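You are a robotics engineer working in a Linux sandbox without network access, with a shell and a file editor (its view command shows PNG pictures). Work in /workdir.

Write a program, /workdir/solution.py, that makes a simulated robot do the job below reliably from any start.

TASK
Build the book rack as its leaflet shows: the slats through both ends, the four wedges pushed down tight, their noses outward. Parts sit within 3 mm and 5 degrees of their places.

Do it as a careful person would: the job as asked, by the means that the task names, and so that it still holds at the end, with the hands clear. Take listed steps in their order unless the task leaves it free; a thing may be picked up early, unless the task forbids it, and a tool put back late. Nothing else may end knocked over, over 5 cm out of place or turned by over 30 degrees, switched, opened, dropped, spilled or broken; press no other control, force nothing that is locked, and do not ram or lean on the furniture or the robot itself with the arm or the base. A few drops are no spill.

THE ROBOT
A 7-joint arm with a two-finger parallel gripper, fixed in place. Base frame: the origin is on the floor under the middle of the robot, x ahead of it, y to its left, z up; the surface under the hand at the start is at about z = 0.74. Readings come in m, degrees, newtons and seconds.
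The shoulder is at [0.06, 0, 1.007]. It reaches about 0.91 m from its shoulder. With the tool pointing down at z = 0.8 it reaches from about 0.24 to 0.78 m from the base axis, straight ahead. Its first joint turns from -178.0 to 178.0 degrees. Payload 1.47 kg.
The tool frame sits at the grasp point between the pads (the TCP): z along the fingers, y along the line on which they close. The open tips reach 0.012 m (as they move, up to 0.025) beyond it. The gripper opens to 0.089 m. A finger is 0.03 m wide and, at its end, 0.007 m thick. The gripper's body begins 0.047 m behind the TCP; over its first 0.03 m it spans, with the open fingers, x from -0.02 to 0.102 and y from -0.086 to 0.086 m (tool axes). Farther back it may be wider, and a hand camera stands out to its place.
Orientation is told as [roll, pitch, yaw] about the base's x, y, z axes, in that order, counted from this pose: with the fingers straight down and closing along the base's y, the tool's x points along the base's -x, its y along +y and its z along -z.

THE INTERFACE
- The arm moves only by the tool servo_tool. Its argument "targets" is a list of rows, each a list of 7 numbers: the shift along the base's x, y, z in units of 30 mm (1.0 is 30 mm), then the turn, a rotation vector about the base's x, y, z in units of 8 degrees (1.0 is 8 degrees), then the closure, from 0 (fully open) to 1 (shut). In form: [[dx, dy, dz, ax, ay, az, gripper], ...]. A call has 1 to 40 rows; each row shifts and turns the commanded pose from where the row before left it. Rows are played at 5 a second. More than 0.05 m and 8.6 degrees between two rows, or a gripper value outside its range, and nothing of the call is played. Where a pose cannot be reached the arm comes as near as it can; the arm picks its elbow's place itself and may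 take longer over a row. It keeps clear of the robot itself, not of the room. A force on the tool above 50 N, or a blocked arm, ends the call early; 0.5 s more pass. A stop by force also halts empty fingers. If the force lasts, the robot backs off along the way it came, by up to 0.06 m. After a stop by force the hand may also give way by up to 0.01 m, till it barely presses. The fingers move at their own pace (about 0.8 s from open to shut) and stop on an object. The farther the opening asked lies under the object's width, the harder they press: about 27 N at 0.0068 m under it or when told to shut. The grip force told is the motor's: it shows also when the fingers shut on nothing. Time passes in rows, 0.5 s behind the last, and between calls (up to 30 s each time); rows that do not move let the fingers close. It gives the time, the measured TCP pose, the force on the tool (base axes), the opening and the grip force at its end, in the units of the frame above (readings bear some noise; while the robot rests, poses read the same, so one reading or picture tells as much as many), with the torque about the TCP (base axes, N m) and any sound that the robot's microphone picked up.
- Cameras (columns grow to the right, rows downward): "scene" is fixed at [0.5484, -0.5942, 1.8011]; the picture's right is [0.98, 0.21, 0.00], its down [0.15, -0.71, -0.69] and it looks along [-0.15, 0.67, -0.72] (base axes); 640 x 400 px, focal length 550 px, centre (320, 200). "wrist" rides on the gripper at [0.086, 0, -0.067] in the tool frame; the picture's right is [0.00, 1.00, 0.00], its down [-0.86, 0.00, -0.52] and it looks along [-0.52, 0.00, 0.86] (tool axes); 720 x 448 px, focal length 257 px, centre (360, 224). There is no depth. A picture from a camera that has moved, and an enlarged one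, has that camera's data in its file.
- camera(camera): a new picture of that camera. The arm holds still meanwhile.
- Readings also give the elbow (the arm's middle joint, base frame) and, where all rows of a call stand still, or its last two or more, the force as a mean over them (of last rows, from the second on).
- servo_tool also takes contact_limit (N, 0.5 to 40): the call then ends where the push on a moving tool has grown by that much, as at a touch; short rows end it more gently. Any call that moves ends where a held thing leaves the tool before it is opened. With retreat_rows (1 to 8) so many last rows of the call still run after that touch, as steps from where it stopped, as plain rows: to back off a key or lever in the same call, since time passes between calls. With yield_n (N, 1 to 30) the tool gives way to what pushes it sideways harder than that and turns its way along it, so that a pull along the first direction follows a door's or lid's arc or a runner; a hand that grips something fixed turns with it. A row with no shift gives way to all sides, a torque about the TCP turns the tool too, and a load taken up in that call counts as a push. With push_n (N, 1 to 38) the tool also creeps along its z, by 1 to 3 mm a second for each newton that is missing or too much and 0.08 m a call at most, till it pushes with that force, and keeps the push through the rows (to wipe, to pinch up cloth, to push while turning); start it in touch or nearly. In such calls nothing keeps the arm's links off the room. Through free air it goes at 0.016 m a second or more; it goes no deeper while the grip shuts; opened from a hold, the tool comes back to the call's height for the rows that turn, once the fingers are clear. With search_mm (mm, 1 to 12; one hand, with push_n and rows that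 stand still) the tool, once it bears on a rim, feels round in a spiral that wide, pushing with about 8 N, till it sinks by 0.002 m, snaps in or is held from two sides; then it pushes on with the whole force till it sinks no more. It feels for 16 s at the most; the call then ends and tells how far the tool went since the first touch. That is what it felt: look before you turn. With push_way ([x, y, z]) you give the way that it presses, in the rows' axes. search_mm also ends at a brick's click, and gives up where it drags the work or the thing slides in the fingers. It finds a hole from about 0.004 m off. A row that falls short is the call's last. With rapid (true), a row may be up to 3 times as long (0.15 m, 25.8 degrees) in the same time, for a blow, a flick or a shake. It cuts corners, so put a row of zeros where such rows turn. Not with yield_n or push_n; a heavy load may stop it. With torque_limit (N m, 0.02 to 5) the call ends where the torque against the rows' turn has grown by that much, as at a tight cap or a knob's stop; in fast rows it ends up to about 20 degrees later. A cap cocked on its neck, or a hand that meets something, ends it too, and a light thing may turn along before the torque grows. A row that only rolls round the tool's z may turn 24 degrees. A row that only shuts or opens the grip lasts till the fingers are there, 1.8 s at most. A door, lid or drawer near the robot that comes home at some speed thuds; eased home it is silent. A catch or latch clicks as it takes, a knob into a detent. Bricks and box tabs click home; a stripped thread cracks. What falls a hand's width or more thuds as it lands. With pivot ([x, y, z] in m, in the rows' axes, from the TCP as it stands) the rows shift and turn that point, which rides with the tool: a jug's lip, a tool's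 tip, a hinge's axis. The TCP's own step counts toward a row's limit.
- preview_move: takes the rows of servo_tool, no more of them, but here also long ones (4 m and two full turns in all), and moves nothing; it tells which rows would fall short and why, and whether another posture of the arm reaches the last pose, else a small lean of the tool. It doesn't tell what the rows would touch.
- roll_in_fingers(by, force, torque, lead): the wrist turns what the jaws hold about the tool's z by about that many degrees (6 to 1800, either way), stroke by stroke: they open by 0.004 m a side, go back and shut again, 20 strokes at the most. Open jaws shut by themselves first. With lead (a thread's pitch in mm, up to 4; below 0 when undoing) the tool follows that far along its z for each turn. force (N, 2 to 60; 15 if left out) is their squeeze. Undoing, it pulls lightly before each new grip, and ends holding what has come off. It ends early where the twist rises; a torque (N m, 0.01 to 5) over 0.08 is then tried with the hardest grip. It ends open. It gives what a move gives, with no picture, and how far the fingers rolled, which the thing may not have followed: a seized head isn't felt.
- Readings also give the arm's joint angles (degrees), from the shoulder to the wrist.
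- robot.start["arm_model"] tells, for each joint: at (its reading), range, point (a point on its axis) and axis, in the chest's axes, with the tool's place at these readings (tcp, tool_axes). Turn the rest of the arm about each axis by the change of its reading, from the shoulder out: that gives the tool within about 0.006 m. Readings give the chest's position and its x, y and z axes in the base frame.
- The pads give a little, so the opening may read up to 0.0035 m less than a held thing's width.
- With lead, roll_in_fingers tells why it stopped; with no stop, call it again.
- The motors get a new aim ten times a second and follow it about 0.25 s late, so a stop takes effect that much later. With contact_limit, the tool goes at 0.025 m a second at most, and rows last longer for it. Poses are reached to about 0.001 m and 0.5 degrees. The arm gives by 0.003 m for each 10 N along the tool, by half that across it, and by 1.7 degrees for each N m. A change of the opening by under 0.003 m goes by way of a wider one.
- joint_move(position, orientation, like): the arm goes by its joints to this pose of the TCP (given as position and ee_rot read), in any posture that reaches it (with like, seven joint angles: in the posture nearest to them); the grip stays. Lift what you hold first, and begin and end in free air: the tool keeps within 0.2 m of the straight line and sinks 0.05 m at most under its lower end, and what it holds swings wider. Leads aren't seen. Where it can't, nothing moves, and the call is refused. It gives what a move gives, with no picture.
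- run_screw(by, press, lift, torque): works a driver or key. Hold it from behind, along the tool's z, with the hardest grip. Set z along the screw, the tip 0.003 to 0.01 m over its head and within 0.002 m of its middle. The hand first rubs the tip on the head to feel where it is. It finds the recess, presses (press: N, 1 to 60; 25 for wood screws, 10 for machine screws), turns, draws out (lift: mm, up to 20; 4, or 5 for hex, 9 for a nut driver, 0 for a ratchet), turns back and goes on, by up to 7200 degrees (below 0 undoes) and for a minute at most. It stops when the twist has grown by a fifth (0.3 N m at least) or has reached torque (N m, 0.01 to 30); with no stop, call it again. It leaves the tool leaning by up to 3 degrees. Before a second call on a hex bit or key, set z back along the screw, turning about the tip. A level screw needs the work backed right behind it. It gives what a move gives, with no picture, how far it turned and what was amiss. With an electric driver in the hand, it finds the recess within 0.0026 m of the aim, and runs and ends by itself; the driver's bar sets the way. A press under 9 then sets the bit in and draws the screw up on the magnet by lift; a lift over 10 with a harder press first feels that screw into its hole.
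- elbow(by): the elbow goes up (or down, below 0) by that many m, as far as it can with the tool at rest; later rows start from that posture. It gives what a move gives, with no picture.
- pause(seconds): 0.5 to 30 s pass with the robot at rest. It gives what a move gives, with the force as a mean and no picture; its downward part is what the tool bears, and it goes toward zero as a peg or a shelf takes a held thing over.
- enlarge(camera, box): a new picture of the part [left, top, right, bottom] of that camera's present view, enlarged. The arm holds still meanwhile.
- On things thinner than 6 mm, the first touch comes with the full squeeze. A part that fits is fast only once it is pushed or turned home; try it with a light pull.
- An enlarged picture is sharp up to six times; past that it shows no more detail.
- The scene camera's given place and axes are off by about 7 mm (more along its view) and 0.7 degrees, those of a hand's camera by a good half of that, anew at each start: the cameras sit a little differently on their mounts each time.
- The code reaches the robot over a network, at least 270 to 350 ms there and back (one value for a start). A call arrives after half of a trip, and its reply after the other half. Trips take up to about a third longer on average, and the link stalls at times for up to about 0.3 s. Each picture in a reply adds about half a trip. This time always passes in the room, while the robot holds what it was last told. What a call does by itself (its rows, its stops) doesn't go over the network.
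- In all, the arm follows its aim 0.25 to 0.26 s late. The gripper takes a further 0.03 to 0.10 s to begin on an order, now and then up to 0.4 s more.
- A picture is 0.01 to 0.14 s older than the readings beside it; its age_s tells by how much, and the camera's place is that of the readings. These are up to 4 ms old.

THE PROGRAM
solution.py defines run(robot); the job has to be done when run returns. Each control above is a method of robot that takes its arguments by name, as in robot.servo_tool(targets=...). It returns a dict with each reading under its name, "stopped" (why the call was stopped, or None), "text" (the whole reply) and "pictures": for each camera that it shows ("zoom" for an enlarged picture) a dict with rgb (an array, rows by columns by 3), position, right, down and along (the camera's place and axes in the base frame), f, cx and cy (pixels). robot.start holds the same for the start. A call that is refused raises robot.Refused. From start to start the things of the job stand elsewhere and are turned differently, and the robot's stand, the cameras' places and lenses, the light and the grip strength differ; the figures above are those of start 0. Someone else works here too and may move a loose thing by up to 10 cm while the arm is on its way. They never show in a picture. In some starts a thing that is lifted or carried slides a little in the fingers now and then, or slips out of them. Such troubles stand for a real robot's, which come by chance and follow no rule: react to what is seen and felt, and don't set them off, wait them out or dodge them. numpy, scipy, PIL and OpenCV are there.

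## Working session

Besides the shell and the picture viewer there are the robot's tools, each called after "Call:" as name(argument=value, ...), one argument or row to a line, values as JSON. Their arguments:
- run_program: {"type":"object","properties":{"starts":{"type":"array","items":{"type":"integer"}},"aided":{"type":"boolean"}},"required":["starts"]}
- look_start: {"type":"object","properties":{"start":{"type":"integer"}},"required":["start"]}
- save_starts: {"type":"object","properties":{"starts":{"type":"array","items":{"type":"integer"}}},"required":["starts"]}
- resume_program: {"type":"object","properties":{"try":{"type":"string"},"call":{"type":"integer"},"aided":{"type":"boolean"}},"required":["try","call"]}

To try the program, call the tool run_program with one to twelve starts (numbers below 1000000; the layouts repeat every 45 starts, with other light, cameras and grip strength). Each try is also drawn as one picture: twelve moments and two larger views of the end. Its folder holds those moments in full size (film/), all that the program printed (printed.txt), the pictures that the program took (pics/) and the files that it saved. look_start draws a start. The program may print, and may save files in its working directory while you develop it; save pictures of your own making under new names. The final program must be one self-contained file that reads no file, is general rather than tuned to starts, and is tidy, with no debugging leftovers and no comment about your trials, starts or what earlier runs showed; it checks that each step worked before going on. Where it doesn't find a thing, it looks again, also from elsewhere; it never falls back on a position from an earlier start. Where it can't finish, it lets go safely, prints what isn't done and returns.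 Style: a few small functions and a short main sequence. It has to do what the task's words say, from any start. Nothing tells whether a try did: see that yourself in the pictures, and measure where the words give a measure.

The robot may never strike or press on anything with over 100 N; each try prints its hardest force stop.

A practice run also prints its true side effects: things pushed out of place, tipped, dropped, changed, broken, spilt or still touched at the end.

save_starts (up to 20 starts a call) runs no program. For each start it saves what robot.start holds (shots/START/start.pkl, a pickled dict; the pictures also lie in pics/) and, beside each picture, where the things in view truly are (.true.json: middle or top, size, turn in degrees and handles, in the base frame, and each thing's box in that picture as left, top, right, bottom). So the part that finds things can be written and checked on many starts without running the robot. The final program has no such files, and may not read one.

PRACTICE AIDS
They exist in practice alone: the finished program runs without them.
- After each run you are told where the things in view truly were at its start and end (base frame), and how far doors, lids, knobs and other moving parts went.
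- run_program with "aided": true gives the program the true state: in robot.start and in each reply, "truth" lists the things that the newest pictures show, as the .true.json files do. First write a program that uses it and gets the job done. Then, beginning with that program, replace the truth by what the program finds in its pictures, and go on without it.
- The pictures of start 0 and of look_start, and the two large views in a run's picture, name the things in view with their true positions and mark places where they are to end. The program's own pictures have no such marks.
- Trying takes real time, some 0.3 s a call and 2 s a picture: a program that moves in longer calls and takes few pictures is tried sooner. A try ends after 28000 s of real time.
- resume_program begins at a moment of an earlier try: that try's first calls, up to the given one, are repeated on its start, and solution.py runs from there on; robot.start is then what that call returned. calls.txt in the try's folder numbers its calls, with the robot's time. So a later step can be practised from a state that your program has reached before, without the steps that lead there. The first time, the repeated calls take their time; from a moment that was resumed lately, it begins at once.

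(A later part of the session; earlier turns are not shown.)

Call:
run_program(
  starts=[90,91,92,93,94,95,96,97,98,99,100,101],
)

```text
start 90: the program ran to its end; ended at 533 s after 256 calls; force stops 0; side effects: none; picture: runs/045_start90/film.png
truly, at the start (base frame, m): rack end middle [0.343, 0.425, 0.802], turned 143.0 degrees; rack end middle [0.633, 0.235, 0.807], turned 41.0 degrees; slat middle [0.137, 0.558, 0.767], turned 55.0 degrees; slat middle [0.205, 0.51, 0.767], turned 55.0 degrees; wedge middle [0.565, 0.005, 0.782], turned -51.0 degrees; wedge middle [0.608, 0.04, 0.782], turned -51.0 degrees; wedge middle [0.651, 0.075, 0.782], turned -51.0 degrees; wedge middle [0.694, 0.109, 0.782], turned -51.0 degrees; wedge board middle [0.601, 0.121, 0.759], turned -51.0 degrees
truly, at the end (base frame, m): rack end middle [0.394, 0.22, 0.802], turned 98.0 degrees; rack end middle [0.633, 0.235, 0.807], turned 41.0 degrees; slat middle [0.351, 0.304, 0.783], turned 97.0 degrees; slat middle [0.415, 0.313, 0.783], turned 98.0 degrees; wedge middle [0.542, 0.034, 0.772], turned -47.0 degrees; wedge middle [0.608, 0.04, 0.782], turned -51.0 degrees; wedge middle [0.65, 0.075, 0.782], turned -51.0 degrees; wedge middle [0.693, 0.109, 0.782], turned -51.0 degrees; wedge board middle [0.6, 0.121, 0.759], turned -51.0 degrees
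the first wedge: dropped on purpose
the first wedge: the wedges' holder is not where it was
the first wedge: the wedges' holder is not where it was
the first wedge: the wedges' holder is not where it was
the first wedge: the wedges' holder is not where it was
Not done: the first wedge, the second wedge, the second end, the third wedge, the fourth wedge, tightening the wedges

start 91: the program ran to its end; ended at 732 s after 332 calls; force stops 0; side effects: none; picture: runs/045_start91/film.png
truly, at the start (base frame, m): rack end middle [0.177, 0.428, 0.802], turned -74.0 degrees; rack end middle [0.4, 0.445, 0.802], turned -39.0 degrees; slat middle [0.064, 0.661, 0.767], turned 48.0 degrees; slat middle [0.127, 0.604, 0.767], turned 48.0 degrees; wedge middle [0.508, 0.146, 0.782], turned -56.0 degrees; wedge middle [0.553, 0.177, 0.782], turned -56.0 degrees; wedge middle [0.599, 0.207, 0.782], turned -56.0 degrees; wedge middle [0.645, 0.238, 0.782], turned -56.0 degrees; wedge board middle [0.553, 0.258, 0.759], turned -56.0 degrees
truly, at the end (base frame, m): rack end middle [0.177, 0.428, 0.802], turned -74.0 degrees; rack end middle [0.477, 0.419, 0.802], turned -46.0 degrees; slat middle [0.392, 0.461, 0.783], turned 133.0 degrees; slat middle [0.437, 0.505, 0.783], turned 135.0 degrees; wedge middle [0.508, 0.273, 0.755], turned 39.0 degrees; wedge middle [0.554, 0.177, 0.781], turned -56.0 degrees; wedge middle [0.6, 0.208, 0.782], turned -56.0 degrees; wedge middle [0.645, 0.238, 0.782], turned -56.0 degrees; wedge board middle [0.554, 0.258, 0.759], turned -56.0 degrees
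the first wedge: dropped on purpose
the first wedge: the fingers met something on their way to a wedge
the first wedge: the fingers met something on their way to a wedge
the first wedge: the fingers met something on their way to a wedge
the first wedge: the fingers met something on their way to a wedge
Not done: the first wedge, the second wedge, the second end, the third wedge, the fourth wedge, tightening the wedges

start 92: the program ran to its end; ended at 1144 s after 487 calls; force stops 0; side effects: none; picture: runs/045_start92/film.png
truly, at the start (base frame, m): rack end middle [0.329, 0.512, 0.802], turned -45.0 degrees; rack end middle [0.434, 0.382, 0.802], turned 39.0 degrees; slat middle [0.055, 0.638, 0.767], turned 45.0 degrees; slat middle [0.15, 0.487, 0.746], turned 49.0 degrees; wedge middle [0.521, 0.027, 0.782], turned -40.0 degrees; wedge middle [0.557, 0.069, 0.782], turned -40.0 degrees; wedge middle [0.592, 0.111, 0.782], turned -40.0 degrees; wedge middle [0.628, 0.153, 0.782], turned -40.0 degrees; wedge board middle [0.535, 0.147, 0.759], turned -40.0 degrees
truly, at the end (base frame, m): rack end middle [0.329, 0.512, 0.802], turned -45.0 degrees; rack end middle [0.304, 0.289, 0.802], turned 26.0 degrees; slat middle [0.37, 0.357, 0.783], turned 26.0 degrees; slat middle [0.399, 0.299, 0.783], turned 26.0 degrees; wedge middle [0.299, 0.25, 0.795], turned -154.0 degrees; wedge middle [0.506, 0.147, 0.755], turned 20.0 degrees; wedge middle [0.592, 0.112, 0.781], turned -40.0 degrees; wedge middle [0.628, 0.153, 0.782], turned -40.0 degrees; wedge board middle [0.534, 0.147, 0.759], turned -40.0 degrees
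the first wedge: dropped on purpose
the second wedge: dropped on purpose
the second wedge: a wedge is not in the fingers as it was
the second wedge: a wedge is not in the fingers as it was
the second wedge: a wedge is not in the fingers as it was
the second wedge: the fingers met something on their way to a wedge
Not done: the second wedge, the second end, the third wedge, the fourth wedge, tightening the wedges

start 93: the program ran to its end; ended at 1507 s after 695 calls; force stops 0; side effects: none; picture: runs/045_start93/film.png
truly, at the start (base frame, m): rack end middle [0.384, 0.406, 0.802], turned -109.0 degrees; rack end middle [0.647, 0.273, 0.807], turned 176.0 degrees; slat middle [0.237, 0.629, 0.767], turned 47.0 degrees; slat middle [0.299, 0.572, 0.767], turned 47.0 degrees; wedge middle [0.643, 0.042, 0.782], turned -49.0 degrees; wedge middle [0.684, 0.078, 0.782], turned -49.0 degrees; wedge middle [0.726, 0.114, 0.782], turned -49.0 degrees; wedge middle [0.767, 0.15, 0.782], turned -49.0 degrees; slat board middle [0.268, 0.601, 0.75], turned -43.0 degrees; duster middle [0.026, 0.732, 0.758], its own corners [[0.026, 0.819, 0.741], [0.138, 0.764, 0.753], [-0.02, 0.6, 0.741], [-0.079, 0.778, 0.741]], 34% lying open
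truly, at the end (base frame, m): rack end middle [0.464, 0.264, 0.802], turned -88.0 degrees; rack end middle [0.457, 0.441, 0.802], turned -88.0 degrees; slat middle [0.428, 0.351, 0.785], turned 92.0 degrees; slat middle [0.494, 0.354, 0.785], turned 92.0 degrees; wedge middle [0.497, 0.244, 0.793], turned -88.0 degrees; wedge middle [0.431, 0.241, 0.793], turned -88.0 degrees; wedge middle [0.424, 0.462, 0.793], turned 92.0 degrees; wedge middle [0.489, 0.464, 0.793], turned 92.0 degrees; book rack leaflet middle [0.64, 0.713, 0.873], turned -54.0 degrees; slat board middle [0.268, 0.601, 0.75], turned -43.0 degrees
the first wedge: dropped on purpose
the second wedge: dropped on purpose
the third wedge: dropped on purpose
the fourth wedge: dropped on purpose
The rack is built.

start 94: the program ran to its end; ended at 1779 s after 742 calls; force stops 0; side effects: none; picture: runs/045_start94/film.png
truly, at the start (base frame, m): rack end middle [0.33, 0.548, 0.802], turned -175.0 degrees; rack end middle [0.334, 0.311, 0.802], turned -130.0 degrees; slat middle [0.078, 0.66, 0.767], turned 51.0 degrees; slat middle [0.144, 0.607, 0.767], turned 51.0 degrees; wedge middle [0.516, 0.028, 0.782], turned -29.0 degrees; wedge middle [0.542, 0.076, 0.782], turned -29.0 degrees; wedge middle [0.569, 0.124, 0.782], turned -29.0 degrees; wedge middle [0.596, 0.172, 0.782], turned -29.0 degrees; slat board middle [0.111, 0.633, 0.75], turned -39.0 degrees
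truly, at the end (base frame, m): rack end middle [0.487, 0.413, 0.802], turned 141.0 degrees; rack end middle [0.349, 0.525, 0.802], turned -39.0 degrees; slat middle [0.397, 0.444, 0.785], turned 141.0 degrees; slat middle [0.44, 0.495, 0.785], turned 141.0 degrees; wedge middle [0.525, 0.425, 0.793], turned -39.0 degrees; wedge middle [0.483, 0.374, 0.793], turned -39.0 degrees; wedge middle [0.312, 0.513, 0.794], turned 141.0 degrees; wedge middle [0.309, 0.562, 0.746], turned 22.0 degrees; book rack leaflet middle [0.514, 0.662, 0.873], turned -41.0 degrees; slat board middle [0.111, 0.633, 0.75], turned -39.0 degrees
the first wedge: dropped on purpose
the first wedge: the fingers missed a wedge
the second wedge: dropped on purpose
the third wedge: dropped on purpose
the fourth wedge: dropped on purpose
the fourth wedge: the hand cannot get at a wedge
the fourth wedge: the hand cannot get at a wedge
the fourth wedge: the hand cannot get at a wedge
the fourth wedge: the hand cannot get at a wedge
Not done: the fourth wedge, tightening the wedges

start 95: the program ran to its end; ended at 875 s after 352 calls; force stops 0; side effects: none; picture: runs/045_start95/film.png
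truly, at the start (base frame, m): rack end middle [0.332, 0.45, 0.802], turned -64.0 degrees; rack end middle [0.426, 0.254, 0.802], turned -95.0 degrees; slat middle [0.179, 0.6, 0.767], turned 45.0 degrees; slat middle [0.239, 0.541, 0.767], turned 45.0 degrees; wedge middle [0.64, 0.057, 0.782], turned -50.0 degrees; wedge middle [0.682, 0.092, 0.782], turned -50.0 degrees; wedge middle [0.724, 0.127, 0.782], turned -50.0 degrees; wedge middle [0.766, 0.163, 0.782], turned -50.0 degrees; slat board middle [0.209, 0.57, 0.75], turned -45.0 degrees
truly, at the end (base frame, m): rack end middle [0.401, 0.502, 0.802], turned -33.0 degrees; rack end middle [0.426, 0.254, 0.802], turned -95.0 degrees; slat middle [0.493, 0.48, 0.783], turned -34.0 degrees; slat middle [0.458, 0.426, 0.783], turned -33.0 degrees; wedge middle [0.489, 0.449, 0.746], turned -103.0 degrees; wedge middle [0.681, 0.093, 0.782], turned -50.0 degrees; wedge middle [0.724, 0.128, 0.782], turned -50.0 degrees; wedge middle [0.766, 0.163, 0.782], turned -50.0 degrees; book rack leaflet middle [0.659, 0.667, 0.873], turned -50.0 degrees; wedge board middle [0.673, 0.173, 0.759], turned -50.0 degrees; slat board middle [0.209, 0.57, 0.75], turned -45.0 degrees
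the first wedge: dropped on purpose
the first wedge: a wedge is not to be seen
the first wedge: the hand cannot get at a wedge
the first wedge: the hand cannot get at a wedge
the first wedge: the hand cannot get at a wedge
Not done: the first wedge, the second wedge, the second end, the third wedge, the fourth wedge, tightening the wedges

start 96: the program ran to its end; ended at 1495 s after 679 calls; force stops 0; side effects: none; picture: runs/045_start96/film.png
truly, at the start (base frame, m): rack end middle [0.188, 0.514, 0.802], turned 100.0 degrees; rack end middle [0.34, 0.422, 0.802], turned 123.0 degrees; slat middle [0.077, 0.749, 0.767], turned 46.0 degrees; slat middle [0.286, 0.688, 0.752], turned 127.0 degrees; wedge middle [0.523, 0.2, 0.782], turned -57.0 degrees; wedge middle [0.569, 0.23, 0.782], turned -57.0 degrees; wedge middle [0.615, 0.26, 0.782], turned -57.0 degrees; wedge middle [0.661, 0.29, 0.782], turned -57.0 degrees; wedge board middle [0.57, 0.311, 0.759], turned -57.0 degrees
truly, at the end (base frame, m): rack end middle [0.436, 0.438, 0.802], turned 32.0 degrees; rack end middle [0.285, 0.343, 0.802], turned -148.0 degrees; slat middle [0.343, 0.418, 0.785], turned 32.0 degrees; slat middle [0.378, 0.363, 0.785], turned 32.0 degrees; wedge middle [0.513, 0.2, 0.791], turned -147.0 degrees; wedge middle [0.284, 0.304, 0.793], turned -148.0 degrees; wedge middle [0.249, 0.36, 0.793], turned -148.0 degrees; wedge middle [0.663, 0.402, 0.755], turned 89.0 degrees; wedge board middle [0.568, 0.31, 0.759], turned -57.0 degrees
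the first wedge: dropped on purpose
the second wedge: dropped on purpose
/workdir/dev/core.py:1592: UserWarning: Gimbal lock detected. Setting third angle to zero since it is not possible to uniquely determine all angles.
  wedge = self.park_wedge(wedge)
/workdir/dev/core.py:1580: UserWarning: Gimbal lock detected. Setting third angle to zero since it is not possible to uniquely determine all angles.
  self.pick(WEDGE, wedge, grip)
/workdir/dev/hooks.py:48: UserWarning: Gimbal lock detected. Setting third angle to zero since it is not possible to uniquely determine all angles.
  if after: after(s,r)
/workdir/dev/core.py:1581: UserWarning: Gimbal lock detected. Setting third angle to zero since it is not possible to uniquely determine all angles.
  self.survey.remove(self.put(goal))
/workdir/dev/core.py:1178: UserWarning: Gimbal lock detected. Setting third angle to zero since it is not possible to uniquely determine all angles.
  self.carry(goal)
/workdir/dev/core.py:1610: UserWarning: Gimbal lock detected. Setting third angle to zero since it is not possible to uniquely determine all angles.
  self.pick(WEDGE, wedge, grip)
the third wedge: dropped on purpose
the third wedge: a wedge is not in the fingers as it was
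the third wedge: a wedge is not in the fingers as it was
the third wedge: a wedge is not in the fingers as it was
the third wedge: a wedge is not in the fingers as it was
Not done: the third wedge, the fourth wedge, tightening the wedges

start 97: the program ran to its end; ended at 619 s after 288 calls; force stops 0; side effects: none; picture: runs/045_start97/film.png
truly, at the start (base frame, m): rack end middle [0.511, 0.421, 0.802], turned 62.0 degrees; rack end middle [0.502, 0.133, 0.807], turned -114.0 degrees; slat middle [0.205, 0.593, 0.767], turned 44.0 degrees; slat middle [0.283, 0.449, 0.746], turned -136.0 degrees; wedge middle [0.638, -0.028, 0.782], turned -43.0 degrees; wedge middle [0.676, 0.012, 0.782], turned -43.0 degrees; wedge middle [0.713, 0.053, 0.782], turned -43.0 degrees; wedge middle [0.751, 0.093, 0.782], turned -43.0 degrees; wedge board middle [0.657, 0.091, 0.759], turned -43.0 degrees
truly, at the end (base frame, m): rack end middle [0.448, 0.471, 0.802], turned 135.0 degrees; rack end middle [0.502, 0.134, 0.807], turned -114.0 degrees; slat middle [0.489, 0.385, 0.783], turned -44.0 degrees; slat middle [0.534, 0.431, 0.783], turned 135.0 degrees; wedge middle [0.649, -0.035, 0.798], turned -43.0 degrees; wedge middle [0.676, 0.013, 0.782], turned -43.0 degrees; wedge middle [0.713, 0.053, 0.782], turned -43.0 degrees; wedge middle [0.751, 0.093, 0.782], turned -43.0 degrees; wedge board middle [0.657, 0.092, 0.759], turned -43.0 degrees
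the first slat: the hand cannot get at a slat
the first wedge: dropped on purpose
the first wedge: a wedge is not where it was
the first wedge: a wedge is not where it was
the first wedge: a wedge is not where it was
the first wedge: a wedge is not where it was
Not done: the first wedge, the second wedge, the second end, the third wedge, the fourth wedge, tightening the wedges

start 98: the program ran to its end; ended at 1246 s after 547 calls; force stops 0; side effects: none; picture: runs/045_start98/film.png
truly, at the start (base frame, m): rack end middle [0.386, 0.427, 0.802], turned -52.0 degrees; rack end middle [0.518, 0.191, 0.811], turned 119.0 degrees; slat middle [0.228, 0.619, 0.767], turned 41.0 degrees; slat middle [0.283, 0.556, 0.767], turned 41.0 degrees; wedge middle [0.602, 0.111, 0.782], turned -44.0 degrees; wedge middle [0.64, 0.15, 0.782], turned -44.0 degrees; wedge middle [0.679, 0.189, 0.782], turned -44.0 degrees; wedge middle [0.717, 0.229, 0.782], turned -44.0 degrees; wedge board middle [0.624, 0.229, 0.759], turned -44.0 degrees
truly, at the end (base frame, m): rack end middle [0.298, 0.371, 0.802], turned 17.0 degrees; rack end middle [0.517, 0.191, 0.811], turned 119.0 degrees; slat middle [0.375, 0.427, 0.783], turned 16.0 degrees; slat middle [0.393, 0.366, 0.783], turned 17.0 degrees; wedge middle [0.551, 0.153, 0.755], turned -143.0 degrees; wedge middle [0.639, 0.149, 0.782], turned -45.0 degrees; wedge middle [0.677, 0.188, 0.782], turned -45.0 degrees; wedge middle [0.716, 0.227, 0.782], turned -45.0 degrees; wedge board middle [0.622, 0.229, 0.759], turned -45.0 degrees
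the first wedge: dropped on purpose
/workdir/dev/core.py:1592: UserWarning: Gimbal lock detected. Setting third angle to zero since it is not possible to uniquely determine all angles.
  wedge = self.park_wedge(wedge)
/workdir/dev/core.py:1580: UserWarning: Gimbal lock detected. Setting third angle to zero since it is not possible to uniquely determine all angles.
  self.pick(WEDGE, wedge, grip)
/workdir/dev/hooks.py:48: UserWarning: Gimbal lock detected. Setting third angle to zero since it is not possible to uniquely determine all angles.
  if after: after(s,r)
/workdir/dev/core.py:1581: UserWarning: Gimbal lock detected. Setting third angle to zero since it is not possible to uniquely determine all angles.
  self.survey.remove(self.put(goal))
/workdir/dev/core.py:1178: UserWarning: Gimbal lock detected. Setting third angle to zero since it is not possible to uniquely determine all angles.
  self.carry(goal)
/workdir/dev/core.py:1610: UserWarning: Gimbal lock detected. Setting third angle to zero since it is not possible to uniquely determine all angles.
  self.pick(WEDGE, wedge, grip)
the first wedge: it slipped out of the fingers
the first wedge: a wedge does not come to lie flat
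the first wedge: it slipped out of the fingers
the first wedge: a wedge is not where it was
Not done: the first wedge, the second wedge, the second end, the third wedge, the fourth wedge, tightening the wedges

start 99: the program ran to its end; ended at 1980 s after 866 calls; force stops 0; side effects: none; picture: runs/045_start99/film.png
truly, at the start (base frame, m): rack end middle [0.195, 0.466, 0.802], turned 49.0 degrees; rack end middle [0.416, 0.379, 0.802], turned -148.0 degrees; slat middle [0.093, 0.682, 0.767], turned 46.0 degrees; slat middle [0.154, 0.624, 0.767], turned 46.0 degrees; wedge middle [0.542, 0.109, 0.782], turned -46.0 degrees; wedge middle [0.581, 0.147, 0.782], turned -46.0 degrees; wedge middle [0.621, 0.185, 0.782], turned -46.0 degrees; wedge middle [0.66, 0.223, 0.782], turned -46.0 degrees; wedge board middle [0.567, 0.227, 0.759], turned -46.0 degrees
truly, at the end (base frame, m): rack end middle [0.381, 0.528, 0.802], turned -43.0 degrees; rack end middle [0.51, 0.406, 0.802], turned -43.0 degrees; slat middle [0.423, 0.443, 0.785], turned 137.0 degrees; slat middle [0.468, 0.491, 0.785], turned 137.0 degrees; wedge middle [0.342, 0.518, 0.793], turned 137.0 degrees; wedge middle [0.388, 0.567, 0.793], turned 137.0 degrees; book rack leaflet middle [0.493, 0.723, 0.873], turned -48.0 degrees; slat board middle [0.123, 0.653, 0.75], turned -44.0 degrees
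the first slat: the slat is not home
the first wedge: dropped on purpose
the second wedge: dropped on purpose
the second wedge: it slipped out of the fingers
the third wedge: dropped on purpose
the fourth wedge: dropped on purpose
/workdir/dev/core.py:1592: UserWarning: Gimbal lock detected. Setting third angle to zero since it is not possible to uniquely determine all angles.
  wedge = self.park_wedge(wedge)
/workdir/dev/core.py:1580: UserWarning: Gimbal lock detected. Setting third angle to zero since it is not possible to uniquely determine all angles.
  self.pick(WEDGE, wedge, grip)
/workdir/dev/hooks.py:48: UserWarning: Gimbal lock detected. Setting third angle to zero since it is not possible to uniquely determine all angles.
  if after: after(s,r)
/workdir/dev/core.py:1581: UserWarning: Gimbal lock detected. Setting third angle to zero since it is not possible to uniquely determine all angles.
  self.survey.remove(self.put(goal))
/workdir/dev/core.py:1178: UserWarning: Gimbal lock detected. Setting third angle to zero since it is not possible to uniquely determine all angles.
  self.carry(goal)
/workdir/dev/core.py:1610: UserWarning: Gimbal lock detected. Setting third angle to zero since it is not possible to uniquely determine all angles.
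  self.pick(WEDGE, wedge, grip)
The rack is built.

start 100: the program ran to its end; ended at 2136 s after 907 calls; force stops 0; side effects: none; picture: runs/045_start100/film.png
truly, at the start (base frame, m): rack end middle [0.386, 0.392, 0.802], turned -146.0 degrees; rack end middle [0.525, 0.254, 0.807], turned -69.0 degrees; slat middle [0.201, 0.665, 0.767], turned 64.0 degrees; slat middle [0.276, 0.627, 0.767], turned 64.0 degrees; wedge middle [0.619, 0.175, 0.782], turned -48.0 degrees; wedge middle [0.659, 0.213, 0.782], turned -48.0 degrees; wedge middle [0.7, 0.25, 0.782], turned -48.0 degrees; wedge middle [0.74, 0.287, 0.782], turned -48.0 degrees
truly, at the end (base frame, m): rack end middle [0.309, 0.416, 0.802], turned -169.0 degrees; rack end middle [0.523, 0.254, 0.807], turned -69.0 degrees; slat middle [0.39, 0.466, 0.783], turned 11.0 degrees; slat middle [0.403, 0.401, 0.784], turned 11.0 degrees; wedge middle [0.294, 0.38, 0.794], turned -169.0 degrees; wedge middle [0.435, 0.559, 0.746], turned -105.0 degrees; wedge middle [0.699, 0.249, 0.782], turned -48.0 degrees; wedge middle [0.74, 0.286, 0.782], turned -48.0 degrees; book rack leaflet middle [0.642, 0.734, 0.873], turned -40.0 degrees; slat board middle [0.238, 0.646, 0.75], turned -27.0 degrees; wedge board middle [0.646, 0.292, 0.759], turned -48.0 degrees
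the first end: an end is not where it was
the first slat: the slat is not home
the second slat: it slipped out of the fingers
the second slat: it slipped out of the fingers
the first wedge: dropped on purpose
the first wedge: a wedge does not come to lie flat
the first wedge: a wedge does not come to lie flat
the second wedge: dropped on purpose
the second wedge: it slipped out of the fingers
the second wedge: it slipped out of the fingers
the second wedge: a wedge is not in the fingers as it was
the second wedge: it slipped out of the fingers
Not done: the second wedge, the second end, the third wedge, the fourth wedge, tightening the wedges

start 101: the program ran to its end; ended at 1118 s after 499 calls; force stops 0; side effects: none; picture: runs/045_start101/film.png
truly, at the start (base frame, m): rack end middle [0.357, 0.375, 0.802], turned -159.0 degrees; rack end middle [0.435, 0.126, 0.811], turned 24.0 degrees; slat middle [0.068, 0.64, 0.767], turned 51.0 degrees; slat middle [0.134, 0.587, 0.767], turned 51.0 degrees; wedge middle [0.524, 0.064, 0.782], turned -47.0 degrees; wedge middle [0.564, 0.102, 0.782], turned -47.0 degrees; wedge middle [0.605, 0.139, 0.782], turned -47.0 degrees; wedge middle [0.645, 0.177, 0.782], turned -47.0 degrees
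truly, at the end (base frame, m): rack end middle [0.456, 0.372, 0.802], turned -38.0 degrees; rack end middle [0.434, 0.126, 0.811], turned 24.0 degrees; slat middle [0.366, 0.401, 0.783], turned 141.0 degrees; slat middle [0.407, 0.452, 0.785], turned 142.0 degrees; wedge middle [0.493, 0.384, 0.793], turned -38.0 degrees; wedge middle [0.566, 0.246, 0.755], turned -55.0 degrees; wedge middle [0.604, 0.139, 0.782], turned -47.0 degrees; wedge middle [0.644, 0.177, 0.781], turned -47.0 degrees; wedge board middle [0.551, 0.181, 0.759], turned -47.0 degrees; book rack leaflet middle [0.508, 0.638, 0.873], turned -41.0 degrees
the first wedge: dropped on purpose
the second wedge: dropped on purpose
the second wedge: the fingers met something on their way to a wedge
the second wedge: the fingers met something on their way to a wedge
the second wedge: the fingers met something on their way to a wedge
the second wedge: the fingers met something on their way to a wedge
Not done: the second wedge, the second end, the third wedge, the fourth wedge, tightening the wedges
```

```bash
cd /workdir; cd runs; for s in 90 91; do echo == $s; awk '/DROP/{f=1} f' 045_start$s/log.txt | cut -c1-200 | head -48; done
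```

```text
== 90
   DROP at 0.30 [511.2 68.2 828.8 -0.1 -0.6 -56.8]
PRINT the first wedge: dropped on purpose
> let_go dropped on purpose c170
> look_around 1 c172
   survey end 0.43 end 0.46 end 0.43 end 0.20 end 0.19 end 0.43 end 0.10 end 0.19 end 0.17 holder 0.47 board 0.55 | t362
   ends [392.7 220.5 741.1 0. 0. 97.6] [ 635. 230.7 745.2 4.5 -0.4 -138.7] slats wedges 3
> straighten_rack c185
> fit_wedge 0 -1 c185
   route z 1090..1090..918 goal [ 429.6 193.1 885.1 -262.4 -0.  0. ] turn -127 bend 0
   fit 62 an end 0.69 off [-1. -1.3 0. 0. -0.1 -0.4] pose [394.1 219.6 741.1 0. -0.1 97.2]
   fit 63 a wedge 0.24 off [ 0.2 -0.8 -0.5 -0. -0. -0.1] pose [427.2 214.5 825.4 -0. 0.1 -82.9]
   fit 64 a wedge 0.20 off [-0.3 -0.6 0.4 -0. 0. -0.2] pose [427.4 215. 836.3 -0. 0.1 -83. ]
   fit 65 a wedge 0.16 off [-0.1 -0.5 0.8 -0. -0. -0.1] pose [427.4 214.8 846.7 -0. 0. -82.9]
 > retrieve_wedge c189
   route z 918..931..931 goal [ 637.2 61. 931.2 -174. 10.  0. ] turn 88 bend 0
   fit 66 the wedges' holder 0.34 off [-0.7 1.3 0.1 -0. 0. -0.1] pose [625.7 61. 779. -0.1 -0. -51.3]
PRINT the first wedge: the wedges' holder is not where it was
> let_go the wedges' holder is not where it was c191
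> look_around 2 c193
   survey end 0.42 end 0.49 end 0.42 end 0.43 end 0.43 end 0.16 end 0.12 end 0.15 end 0.13 holder 0.48 board 0.57 | t411
   ends [393.1 220.3 740.8 0. 0. 97.6] [ 635.2 230.5 744.9 4.5 -0.4 -138.8] slats wedges 3
> straighten_rack c206
> fit_wedge 0 -1 c206
   route z 1090..1090..918 goal [ 430.1 192.9 884.9 -262.4 -0.  0. ] turn -127 bend 0
   fit 67 an end 0.69 off [-0.5 -0.9 0.1 -0. 0.1 -0.3] pose [394.1 219.9 741. -0. 0.1 97.3]
   fit 68 a wedge 0.23 off [ 0.1 -0.5 -0.5 0. 0. -0.1] pose [427.4 215.1 825.3 0.1 -0. -82.8]
   fit 69 a wedge 0.19 off [-0.2 -0.6 1.1 -0. 0. -0.1] pose [427.3 215.3 836.9 0. -0. -82.9]
   fit 70 a wedge 0.17 off [-0.2 0. 1.1 0. -0. -0. ] pose [427.9 215.4 847. 0.1 -0.1 -82.7]
 > retrieve_wedge c210
   route z 918..931..931 goal [ 637.6 61. 931. -174. 10.  0. ] turn 88 bend 0
   fit 71 the wedges' holder 0.35 off [-1. 2.1 0.1 0. 0. -0.1] pose [626.5 61.8 778.9 -0. 0. -51.3]
PRINT the first wedge: the wedges' holder is not where it was
> let_go the wedges' holder is not where it was c212
> look_around 3 c214
   survey end 0.43 end 0.49 end 0.43 end 0.43 end 0.44 end 0.14 end 0.16 end 0.14 end 0.09 holder 0.46 board 0.53 | t458
   ends [393.2 220.2 741.4 0. 0. 97.5] [ 635. 230.7 745.4 4.5 -0.4 -138.8] slats wedges 3
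> straighten_rack c227
> fit_wedge 0 -1 c227
   route z 1090..1090..918 goal [ 430.1 192.7 885.5 -262.5 -0.  0. ] turn -128 bend 0
   fit 72 an end 0.68 off [-0.8 -1. -0.1 -0. -0.1 -0.2] pose [394.3 219.4 741.3 -0. -0.1 97.3]
   fit 73 a wedge 0.26 off [ 0.1 0.4 -0.5 -0.2 0. 0.1] pose [428.5 214.5 825.6 -0.2 0.1 -82.6]
   fit 74 a wedge 0.19 off [-0.2 0.7 0.7 0.2 0. 0.3] pose [428.8 214.9 836.9 0.2 0.1 -82.4]
   fit 75 a wedge 0.17 off [-0.1 -0.3 1. -0.2 0.1 -0.1] pose [427.9 214.5 847.2 -0.2 0.2 -82.8]
 > retrieve_wedge c231
   route z 918..931..931 goal [ 637.5 61.2 931.2 -174. 10.  0. ] turn 89 bend 0
   fit 76 the wedges' holder 0.33 off [-0.8 1.2 0.1 -0. 0. -0.1] pose [625.8 61.2 779. -0. 0.1 -51.4]
PRINT the first wedge: the wedges' holder is not where it was
> let_go the wedges' holder is not where it was c233
== 91
   DROP at 0.18 [502.7 187. 859.9 0.1 -0.6 -54.8]
PRINT the first wedge: dropped on purpose
> let_go dropped on purpose c173
> look_around 1 c175
   survey end 0.54 end 0.59 holder 0.56 board 0.64 | t358
   ends [476.7 419.4 741. 0. 0. 134.1] [177.8 427.5 740.8 0. 0. -74.5] slats wedges 3
> straighten_rack c188
> fit_wedge 0 -1 c188
   route z 1090..1090..918 goal [ 522.6 419.4 885. -225.9 -0.  0. ] turn -91 bend 0
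   fit 43 an end 0.72 off [-0.5 0.2 -0.1 -0.1 -0.1 0.1] pose [476.9 419. 740.8 -0.1 -0.1 134.2]
   fit 44 a wedge 0.24 off [-0.1 0.3 0.5 0.2 0. 0.4] pose [507.1 435.7 826.2 0.2 0.1 -45.4]
   fit 45 a wedge 0.21 off [-0.7 0.5 1.6 0. 0.1 0.1] pose [506.8 436.1 837.2 0.1 0.2 -45.7]
   fit 46 a wedge 0.16 off [-0.4 -0. 1.9 0.1 0. -0. ] pose [506.6 435.5 847.6 0.2 0.2 -45.9]
 > retrieve_wedge c192
   route z 918..932..932 goal [ 586.2 200.8 932.4 -159.1 10.  0. ] turn 67 bend 0
   fit 47 the wedges' holder 0.57 off [ 0.6 0.2 0.3 -0. 0.1 0.2] pose [575.2 196. 780.1 0. -0.2 -56.2]
  > find_fallen_wedge c194
   > study_wedge [0.5000195  0.21194279 0.7579    ] c194
   route z 932..932..918 goal [ 512.5 186.2 888.7 -244.3 -0.  0. ] turn -85 bend 0
   route z 918..918..918 goal [ 525.7 224.4 888.7 -154.3 -0.  0. ] turn 90 bend 0
   route z 918..922..922 goal [512.7 185.5 888.5 -64.3 25. -0. ] turn 90 bend 0
   cream 1443 c201
   studied wedge 0.36 wedge 0.24 wedge 0.28 wedge 0.30 wedge 0.48 wedge 0.72 wedge 0.36 wedge 0.52 [510.8 237.8 755.1 90.3 0.5 169.9]
  > park_wedge [510.8 237.8 754.9 90. 0. 169.9] c201
   > pick a wedge [510.8 237.8 754.9 90. 0. 169.9] c201
   route z 923..923..918 goal [ 497.1 231. 835.8 -280.1 -0.  0. ] turn -216 bend 0
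   held: width 0.0249 grip 27.7 [ -9.1 -12.3 20.9 -90. -0. 90. ]
   > put [518.4 241.6 755.3 90. 0. 39. ] c209
    > carry [518.4 241.6 755.3 90. 0. 39. ] c209
   route z 823..823..792 goal [522.3 256.4 776.3 -51. -0. 0. ] turn 229 bend 40
   fit 48 a wedge 0.61 off [ 0.1 0. -0.2 -0.1 0.1 0. ] pose [518.5 241.7 771.6 90. -0. 39.2]
   c215 t441 servo 4 {'cont': 3} at [522.6 255. 776. ] [0.0, 0.1, -50.9] F [-0.3, 0.0, 0.5]  w 0.0249 stopped in row 4: TOUCH 
   > study_wedge [0.50816783 0.266799   0.75508193] c217
   route z 1089..1089..918 goal [ 522.9 242.3 885.9 -239.2 -0.  0. ] turn -0 bend 127
   route z 918..918..918 goal [ 532.7 281.5 885.9 -149.2 0.  0. ] turn 90 bend 0
   route z 918..922..922 goal [523.1 241.5 885.7 -59.2 25. -0. ] turn 90 bend 0
   cream 1464 c226
   studied wedge 0.27 wedge 0.22 wedge 0.26 wedge 0.26 wedge 0.31 wedge 0.70 wedge 0.32 wedge 0.47 [518.9 240.6 756.2 89.9 1.7 39.2]
  > pick a wedge [518.9 240.6 754.9 90. 0. 39.2] c226
   route z 922..923..922 goal [526.8 250.2 838.5 -50.8 45. 0. ] turn 8 bend 0
   c231 t484 servo 5 {'cont': 6} at [526.7 251.2 783.2] [0.2, 44.9, -50.9] F [-0.2, 0.2, 0.3]  w 0.0369 stopped in row 5: TOUCH 
PRINT the first wedge: the fingers met something on their way to a wedge
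> let_go the fingers met something on their way to a wedge c231
> look_around 2 c233
   survey end 0.53 end 0.60 holder 0.57 board 0.63 | t512
   ends [476.7 419.5 741. 0. 0. 134.1] [177.8 427.6 740.8 0. 0. -74.5] slats wedges 3
> straighten_rack c246
> fit_wedge 0 -1 c246
```

```bash
cd /workdir/runs; grep -h -B3 "PRINT.*met something" 045_start91/log.txt 045_start92/log.txt 045_start101/log.txt | cut -c1-220; cat /tmp/sh.py; rm -f /tmp/m.png; python3 /tmp/sh.py 2 720 045_start90:66 045_start91:47,48 045_start92:$(grep -B2 "not in the fingers" 045_start92/log.txt | grep fit | awk '{print $2}' | head -1)
```

```text
  > pick a wedge [518.9 240.6 754.9 90. 0. 39.2] c226
   route z 922..923..922 goal [526.8 250.2 838.5 -50.8 45. 0. ] turn 8 bend 0
   c231 t484 servo 5 {'cont': 6} at [526.7 251.2 783.2] [0.2, 44.9, -50.9] F [-0.2, 0.2, 0.3]  w 0.0369 stopped in row 5: TOUCH 
PRINT the first wedge: the fingers met something on their way to a wedge
--
  > pick a wedge [518.9 240.5 754.9 90. 0. 39.2] c259
   route z 923..923..922 goal [526.9 250.2 838.5 -50.8 45. 0. ] turn 8 bend 0
   c264 t565 servo 5 {'cont': 6} at [528.8 251. 782.9] [-0.3, 44.6, -51.3] F [-0.8, 0.5, 0.5]  w 0.0366 stopped in row 5: TOUCH 
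PRINT the first wedge: the fingers met something on their way to a wedge
--
  > pick a wedge [518.9 240.6 754.9 90. 0. 39.3] c292
   route z 923..923..922 goal [526.9 250.2 838.5 -50.7 45. -0. ] turn 8 bend 0
   c297 t646 servo 5 {'cont': 6} at [527.9 250.4 783.7] [0.1, 44.9, -50.9] F [-0.3, -0.4, 0.5]  w 0.0365 stopped in row 5: TOUCH 
PRINT the first wedge: the fingers met something on their way to a wedge
--
  > pick a wedge [518.9 240.4 754.9 90. 0. 39.1] c325
   route z 922..923..922 goal [526.9 250. 838.5 -50.9 45. -0. ] turn 8 bend 0
   c330 t728 servo 5 {'cont': 6} at [526.7 251.8 782. ] [-0.1, 44.7, -50.8] F [0.1, 1.0, 0.5]  w 0.0369 stopped in row 5: TOUCH 
PRINT the first wedge: the fingers met something on their way to a wedge
--
  > pick a wedge [505.5 112.8 754.9 90. 0. 20.6] c480
   route z 922..923..922 goal [516.1 119.4 838.5 -69.4 45. -0. ] turn 4 bend 0
   c485 t1140 servo 5 {'cont': 6} at [517. 118.5 788.1] [0.8, 45.1, -69.1] F [-0.1, -0.7, -0.7]  w 0.037 stopped in row 5: TOUCH 
PRINT the second wedge: the fingers met something on their way to a wedge
--
  > pick a wedge [586. 224.2 775.3 -0. 75. -54.8] c371
   route z 923..923..923 goal [586.4 223.7 838.5 -54.8 45. 0. ] turn 10 bend 0
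   c376 t814 servo 5 {'cont': 6} at [587.5 226.1 784.5] [0.3, 45.1, -54.8] F [0.2, -0.1, 1.5]  w 0.0239 stopped in row 5: TOUCH 
PRINT the second wedge: the fingers met something on their way to a wedge
--
  > pick a wedge [586.1 224.2 775.3 -0. 75. -54.7] c404
   route z 923..923..923 goal [586.4 223.7 838.5 -54.7 45. 0. ] turn 10 bend 0
   c409 t896 servo 5 {'cont': 6} at [586.6 225.1 783.3] [0.1, 44.5, -54.6] F [-1.3, 1.2, 1.0]  w 0.0232 stopped in row 5: TOUCH 
PRINT the second wedge: the fingers met something on their way to a wedge
--
  > pick a wedge [581.5 223.5 775.3 0. 75. -55. ] c459
   route z 923..923..923 goal [581.9 223. 838.5 -55. 45. -0. ] turn 9 bend 0
   c464 t1029 servo 5 {'cont': 6} at [582.4 224.4 782.4] [0.2, 44.8, -54.8] F [-0.2, 0.2, 0.1]  w 0.024 stopped in row 5: TOUCH 
PRINT the second wedge: the fingers met something on their way to a wedge
--
  > pick a wedge [581.4 223.5 775.3 -0. 75. -55.1] c492
   route z 923..923..923 goal [581.7 223. 838.5 -55.1 45. -0. ] turn 9 bend 0
   c497 t1114 servo 5 {'cont': 6} at [581.7 222.8 783.4] [-0.4, 44.8, -55.6] F [-0.9, 0.2, 1.2]  w 0.0241 stopped in row 5: TOUCH 
PRINT the second wedge: the fingers met something on their way to a wedge
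import sys,cv2
sys.path.insert(0,'/workdir/dev'); import viz
cols=int(sys.argv[1]); w=int(sys.argv[2]); ims=[]
for a in sys.argv[3:]:
    d,ns=a.split(':')
    for n in ns.split(','): ims.append(cv2.imread('/workdir/runs/%s/%s'%(d,'fit%03d.jpg'%int(n) if n.isdigit() else n)))
viz.sheet(ims,cols,w,int(w*448/720))
```

View /tmp/m.png

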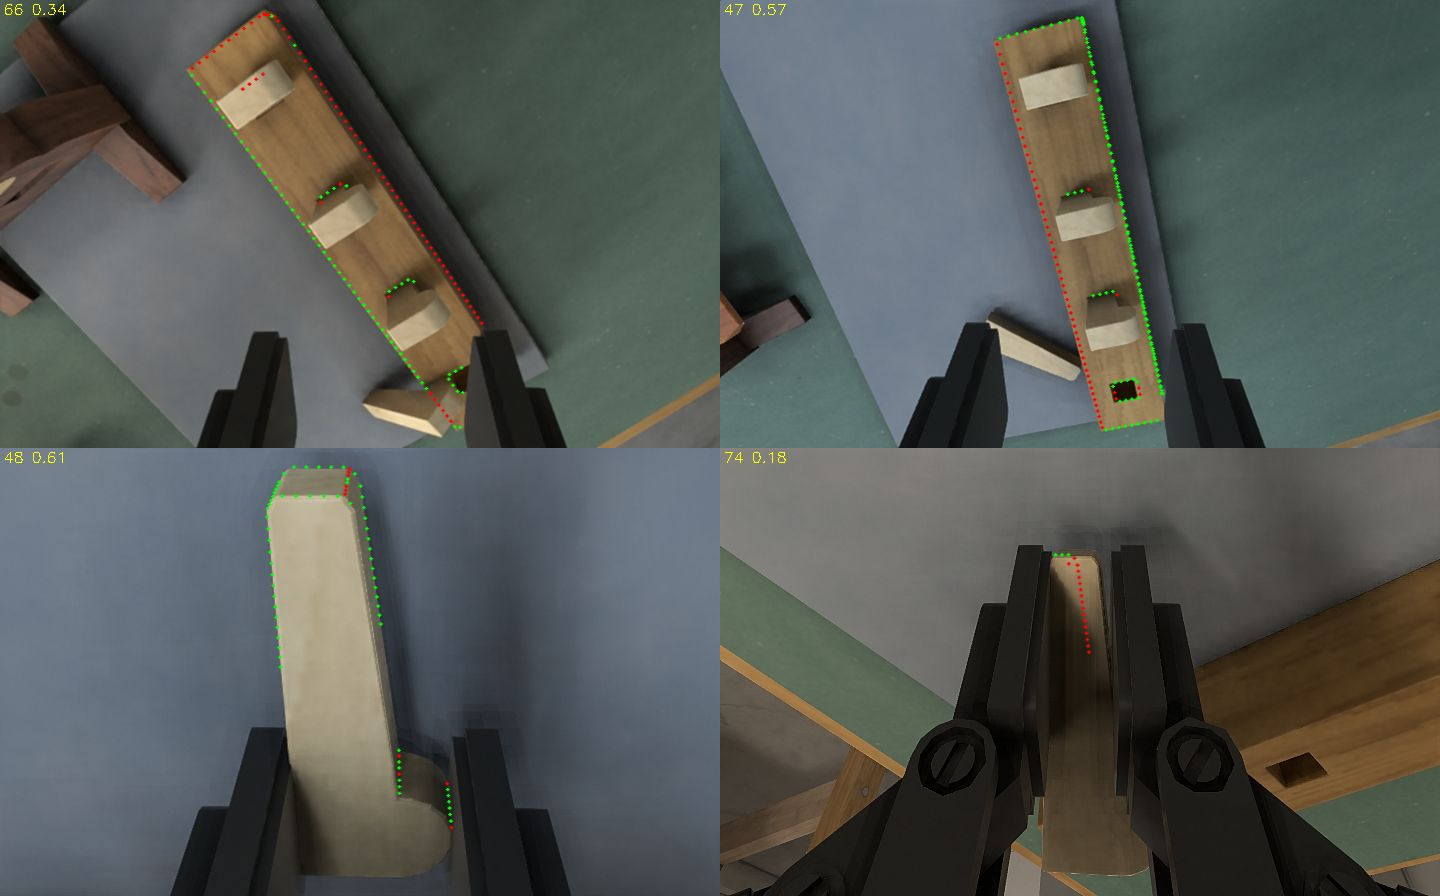

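```bash
cd /workdir/runs; f(){ grep -v "route\|^   ends\|straighten\|let_go\|cream" | cut -c1-170; }; echo == 96; awk '/DROP/{n++} n==3' 045_start96/log.txt | f | awk '/retrieve_wedge/{g=1} /look_around/{g=0} g' | head -42; echo == 97; awk '/DROP/{n++} n==1' 045_start97/log.txt | f | head -34
```

```text
== 96
 > retrieve_wedge c527
   fit 93 the wedges' holder 0.50 off [-0.2 -0. 0. 0. 0. 0.1] pose [587.8 247.7 780.4 0.1 -0.3 -56.8]
  > find_fallen_wedge c529
   > study_wedge [0.66793957 0.38000087 0.7579    ] c529
   studied wedge 0.25 wedge 0.21 wedge 0.31 wedge 0.29 wedge 0.32 wedge 0.73 wedge 0.41 wedge 0.50 [697.4 375.3 755.6 89.8 -0.9 102.1]
  > park_wedge [697.4 375.3 754.9 90. 0. 102.1] c536
   > pick a wedge [697.4 375.3 754.9 90. 0. 102.1] c536
   held: width 0.0145 grip 27.9 [ 45.1 12.3 20.9 -90. 0. -90. ]
   > put [641.8 343.7 756.1 90. 0. 21. ] c542
    > carry [641.8 343.7 756.1 90. 0. 21. ] c542
   fit 94 a wedge 0.08 off [ 0. 0.4 -0.2 0.1 -0. -0. ] pose [641.1 343.9 772.9 90. 0.2 21.5]
   fit 95 a wedge 0.08 off [ 0. 0.4 -0.2 0.1 0. -0. ] pose [641.1 343.9 772.9 90. 0.2 21.5]
   fit 96 a wedge 0.05 off [ 0. 1.8 -0.8 0. -0. 0. ] pose [640.9 344.5 774.3 90. 0.2 21.5]
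   fit 97 a wedge 0.08 off [ 0. 0.4 -0.2 0.1 0. -0. ] pose [641.2 343.9 772.9 90. 0.2 21.5]
   fit 98 a wedge 0.10 off [-0. 1. -0.9 0.3 -0. -0. ] pose [640.9 344.6 765.4 90.3 0.2 21.5]
   fit 99 a wedge 0.09 off [-0. -0.7 0. -0.1 -0. -0. ] pose [641.3 343.7 755.8 89.9 0.2 21.5]
   fit 100 a wedge 0.05 off [-0. -4.2 4. -2.1 0. 0. ] pose [642.8 340. 744.3 87.9 0.2 21.5]
   fit 101 a wedge 0.20 off [ 3.9 -2.1 4.6 -0.3 4.8 0.1] pose [646.6 340.9 770.3 89.7 0. 26.3]
   fit 102 a wedge 0.11 off [ 2.1 -2.9 3.2 -1. 2.4 0.8] pose [644.4 341.5 761.6 89. -0.6 23.9]
   fit 103 a wedge 0.09 off [-0.3 0.6 -0.5 0.2 -0.2 -0.4] pose [640.8 344.1 757.1 90.2 0.6 21.4]
   fit 104 a wedge 0.15 off [ 1.4 -5.7 2.9 -1.7 -1.2 4.4] pose [643.6 341.6 742.8 88.4 -4.3 20.4]
PRINT the third wedge: a wedge is not in the fingers as it was
 > put [697.4 375.3 754.9 90. 0. 102.1] c546
  > carry [697.4 375.3 754.9 90. 0. 102.1] c546
   fit 105 a wedge 0.06 off [-0. 0.4 -0.2 0.1 -0. -0. ] pose [696. 374.6 772.5 90. 0.3 102.2]
   fit 106 a wedge 0.06 off [ 0. 0.4 -0.1 0.1 0. -0. ] pose [696. 374.6 772.5 90. 0.3 102.2]
   fit 107 a wedge 0.07 off [ 0. -1.3 -2.1 0.2 0. 0. ] pose [694.1 374.2 770.8 90.1 0.3 102.2]
   fit 108 a wedge 0.08 off [ 0. 0.4 -0.2 0.1 0. -0. ] pose [696. 374.6 772.7 90. 0.3 102.2]
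   fit 109 a wedge 0.08 off [ 0. 1.2 -1.5 0.5 0. 0. ] pose [694.7 374.4 765.5 90.4 0.3 102.2]
   fit 110 a wedge 0.09 off [-0. 0.9 1.3 -0.5 -0. -0. ] pose [697.5 374.9 757.2 89.4 0.3 102.2]
   fit 111 a wedge 0.08 off [-0. 0.5 1.7 -0.6 -0. -0. ] pose [697.9 375. 748.8 89.3 0.3 102.2]
   fit 112 a wedge 0.20 off [ 3.9 -1.3 4.7 0. 4.9 -0.3] pose [699.9 379.5 771. 90. 0.7 107.1]
   fit 113 a wedge 0.18 off [4.9 1.7 2.5 0.1 5.8 1. ] pose [697.6 380. 765.9 90. -0.7 108. ]
   fit 114 a wedge 0.11 off [ 5.2 1.5 1.7 -0.3 5.2 2.5] pose [696.7 380.1 757.7 89.5 -2.1 107.5]
   fit 115 a wedge 0.08 off [ 0.8 -0.5 -0.2 0.1 0.7 0.4] pose [695.8 375.4 747.7 90. -0.1 102.9]
   c550 t1185 servo 3 {'cont': 3} at [650.4 377.3 775.9] [0.3, 0.1, -167.8] F [-0.9, 0.5, 0.0]  w 0.0145 stopped in row 3: TOUCH 
 > retrieve_wedge c569
   fit 120 the wedges' holder 0.51 off [-0.1 0.2 -0. 0.1 0. 0.2] pose [587.9 247.8 780.7 -0. -0.2 -56.7]
  > find_fallen_wedge c571
   > study_wedge [0.66793957 0.38000087 0.7579    ] c571
   studied wedge 0.35 wedge 0.21 wedge 0.29 wedge 0.25 wedge 0.33 wedge 0.75 wedge 0.35 wedge 0.52 [695.7 377.7 755. 89.6 -1.6 98.6]
  > park_wedge [695.7 377.7 754.9 90. 0. 98.6] c578
== 97
   DROP at 0.15 [629.4 -17.1 859.5 0.1 -0.6 -29.9]
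PRINT the first wedge: dropped on purpose
> look_around 1 c196
   survey end 0.47 end 0.53 holder 0.43 holder 0.32 holder 0.12 holder 0.31 holder 0.16 holder 0.13 board 0.57 | t429
> fit_wedge 0 -1 c209
   fit 42 an end 0.70 off [-1. 0.1 0.1 -0. -0.1 0.1] pose [448.1 470.6 740.9 -0. -0.1 -45. ]
   fit 43 a wedge 0.22 off [-0.1 -0.5 0.4 0.1 0. 0.1] pose [418.8 453.9 826.1 0.1 0.1 135.1]
   fit 44 a wedge 0.18 off [-0.3 -0.6 2.2 -0.1 0. -0.3] pose [419. 453.9 837.8 -0.1 0.1 134.7]
   fit 45 a wedge 0.13 off [-0.4 0.4 1.8 -0. 0. 0. ] pose [418.3 453.1 847.4 -0. 0.1 135. ]
 > insert_wedge 0 -1 c213
  > pick a wedge [630.9 -20.9 814.6 -0. -0.7 -42.9] c213
   fit 46 a wedge 0.16 off [ 0.6 1.3 -0. -0.1 0. 0.2] pose [632.2 -20.3 814.6 -0.1 -0.7 -42.7]
   fit 47 a wedge 0.16 off [-0.1 1.3 0. -1. -0. 0.4] pose [631.7 -19.9 814.6 -1. -0.7 -42.5]
PRINT the first wedge: a wedge is not where it was
> look_around 2 c219
   survey end 0.46 end 0.50 holder 0.47 board 0.56 | t480
> fit_wedge 0 -1 c232
   fit 48 an end 0.69 off [-0.6 -0. 0. -0. -0.1 0.1] pose [448. 470.6 741. -0. -0.1 -45. ]
   fit 49 a wedge 0.21 off [-0.2 -0.6 0.7 0.1 0. 0. ] pose [418.8 454.1 826.4 0.1 0.1 135.1]
   fit 50 a wedge 0.17 off [-0.5 -0.8 2.3 -0.1 0. -0.3] pose [419.1 454. 838.1 -0.1 0.2 134.7]
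   fit 51 a wedge 0.13 off [-0.2 -0.5 2.7 -0.1 -0. -0.2] pose [418.7 454. 848.5 -0.1 0.1 134.8]
 > insert_wedge 0 -1 c236
  > pick a wedge [631. -20.8 814.7 0. -0.7 -42.8] c236
   fit 52 a wedge 0.16 off [ 0.4 0.5 -0. -0.2 -0. 2.1] pose [631.6 -20.7 814.7 -0.2 -0.7 -40.8]
   fit 53 a wedge 0.18 off [-0. 1.3 0. -1.3 -0. 0.6] pose [631.8 -19.8 814.7 -1.3 -0.7 -42.2]
PRINT the first wedge: a wedge is not where it was
> look_around 3 c242
   survey end 0.44 end 0.50 end 0.44 end 0.44 end 0.16 end 0.44 end 0.18 end 0.15 end 0.16 holder 0.45 holder 0.29 holder 0.32 holder 0.17 holder 0.20 holder 0.14 board 0
> fit_wedge 0 -1 c255
   fit 54 an end 0.69 off [-0.6 -0. 0.2 -0. 0. 0.1] pose [448.3 470.5 740.6 -0. 0. -45. ]
   fit 55 a wedge 0.22 off [-0.1 -0.5 0.4 0.1 0. 0. ] pose [419. 453.8 825.8 0.1 0. 135. ]
   fit 56 a wedge 0.17 off [-0.3 -0.5 2.2 -0.1 0. -0.3] pose [419.2 453.7 837.6 -0.1 0. 134.7]
   fit 57 a wedge 0.14 off [-0.4 1.3 1.7 0. 0. 0.3] pose [418. 452.4 847.1 0. 0. 135.3]
 > insert_wedge 0 -1 c259
```

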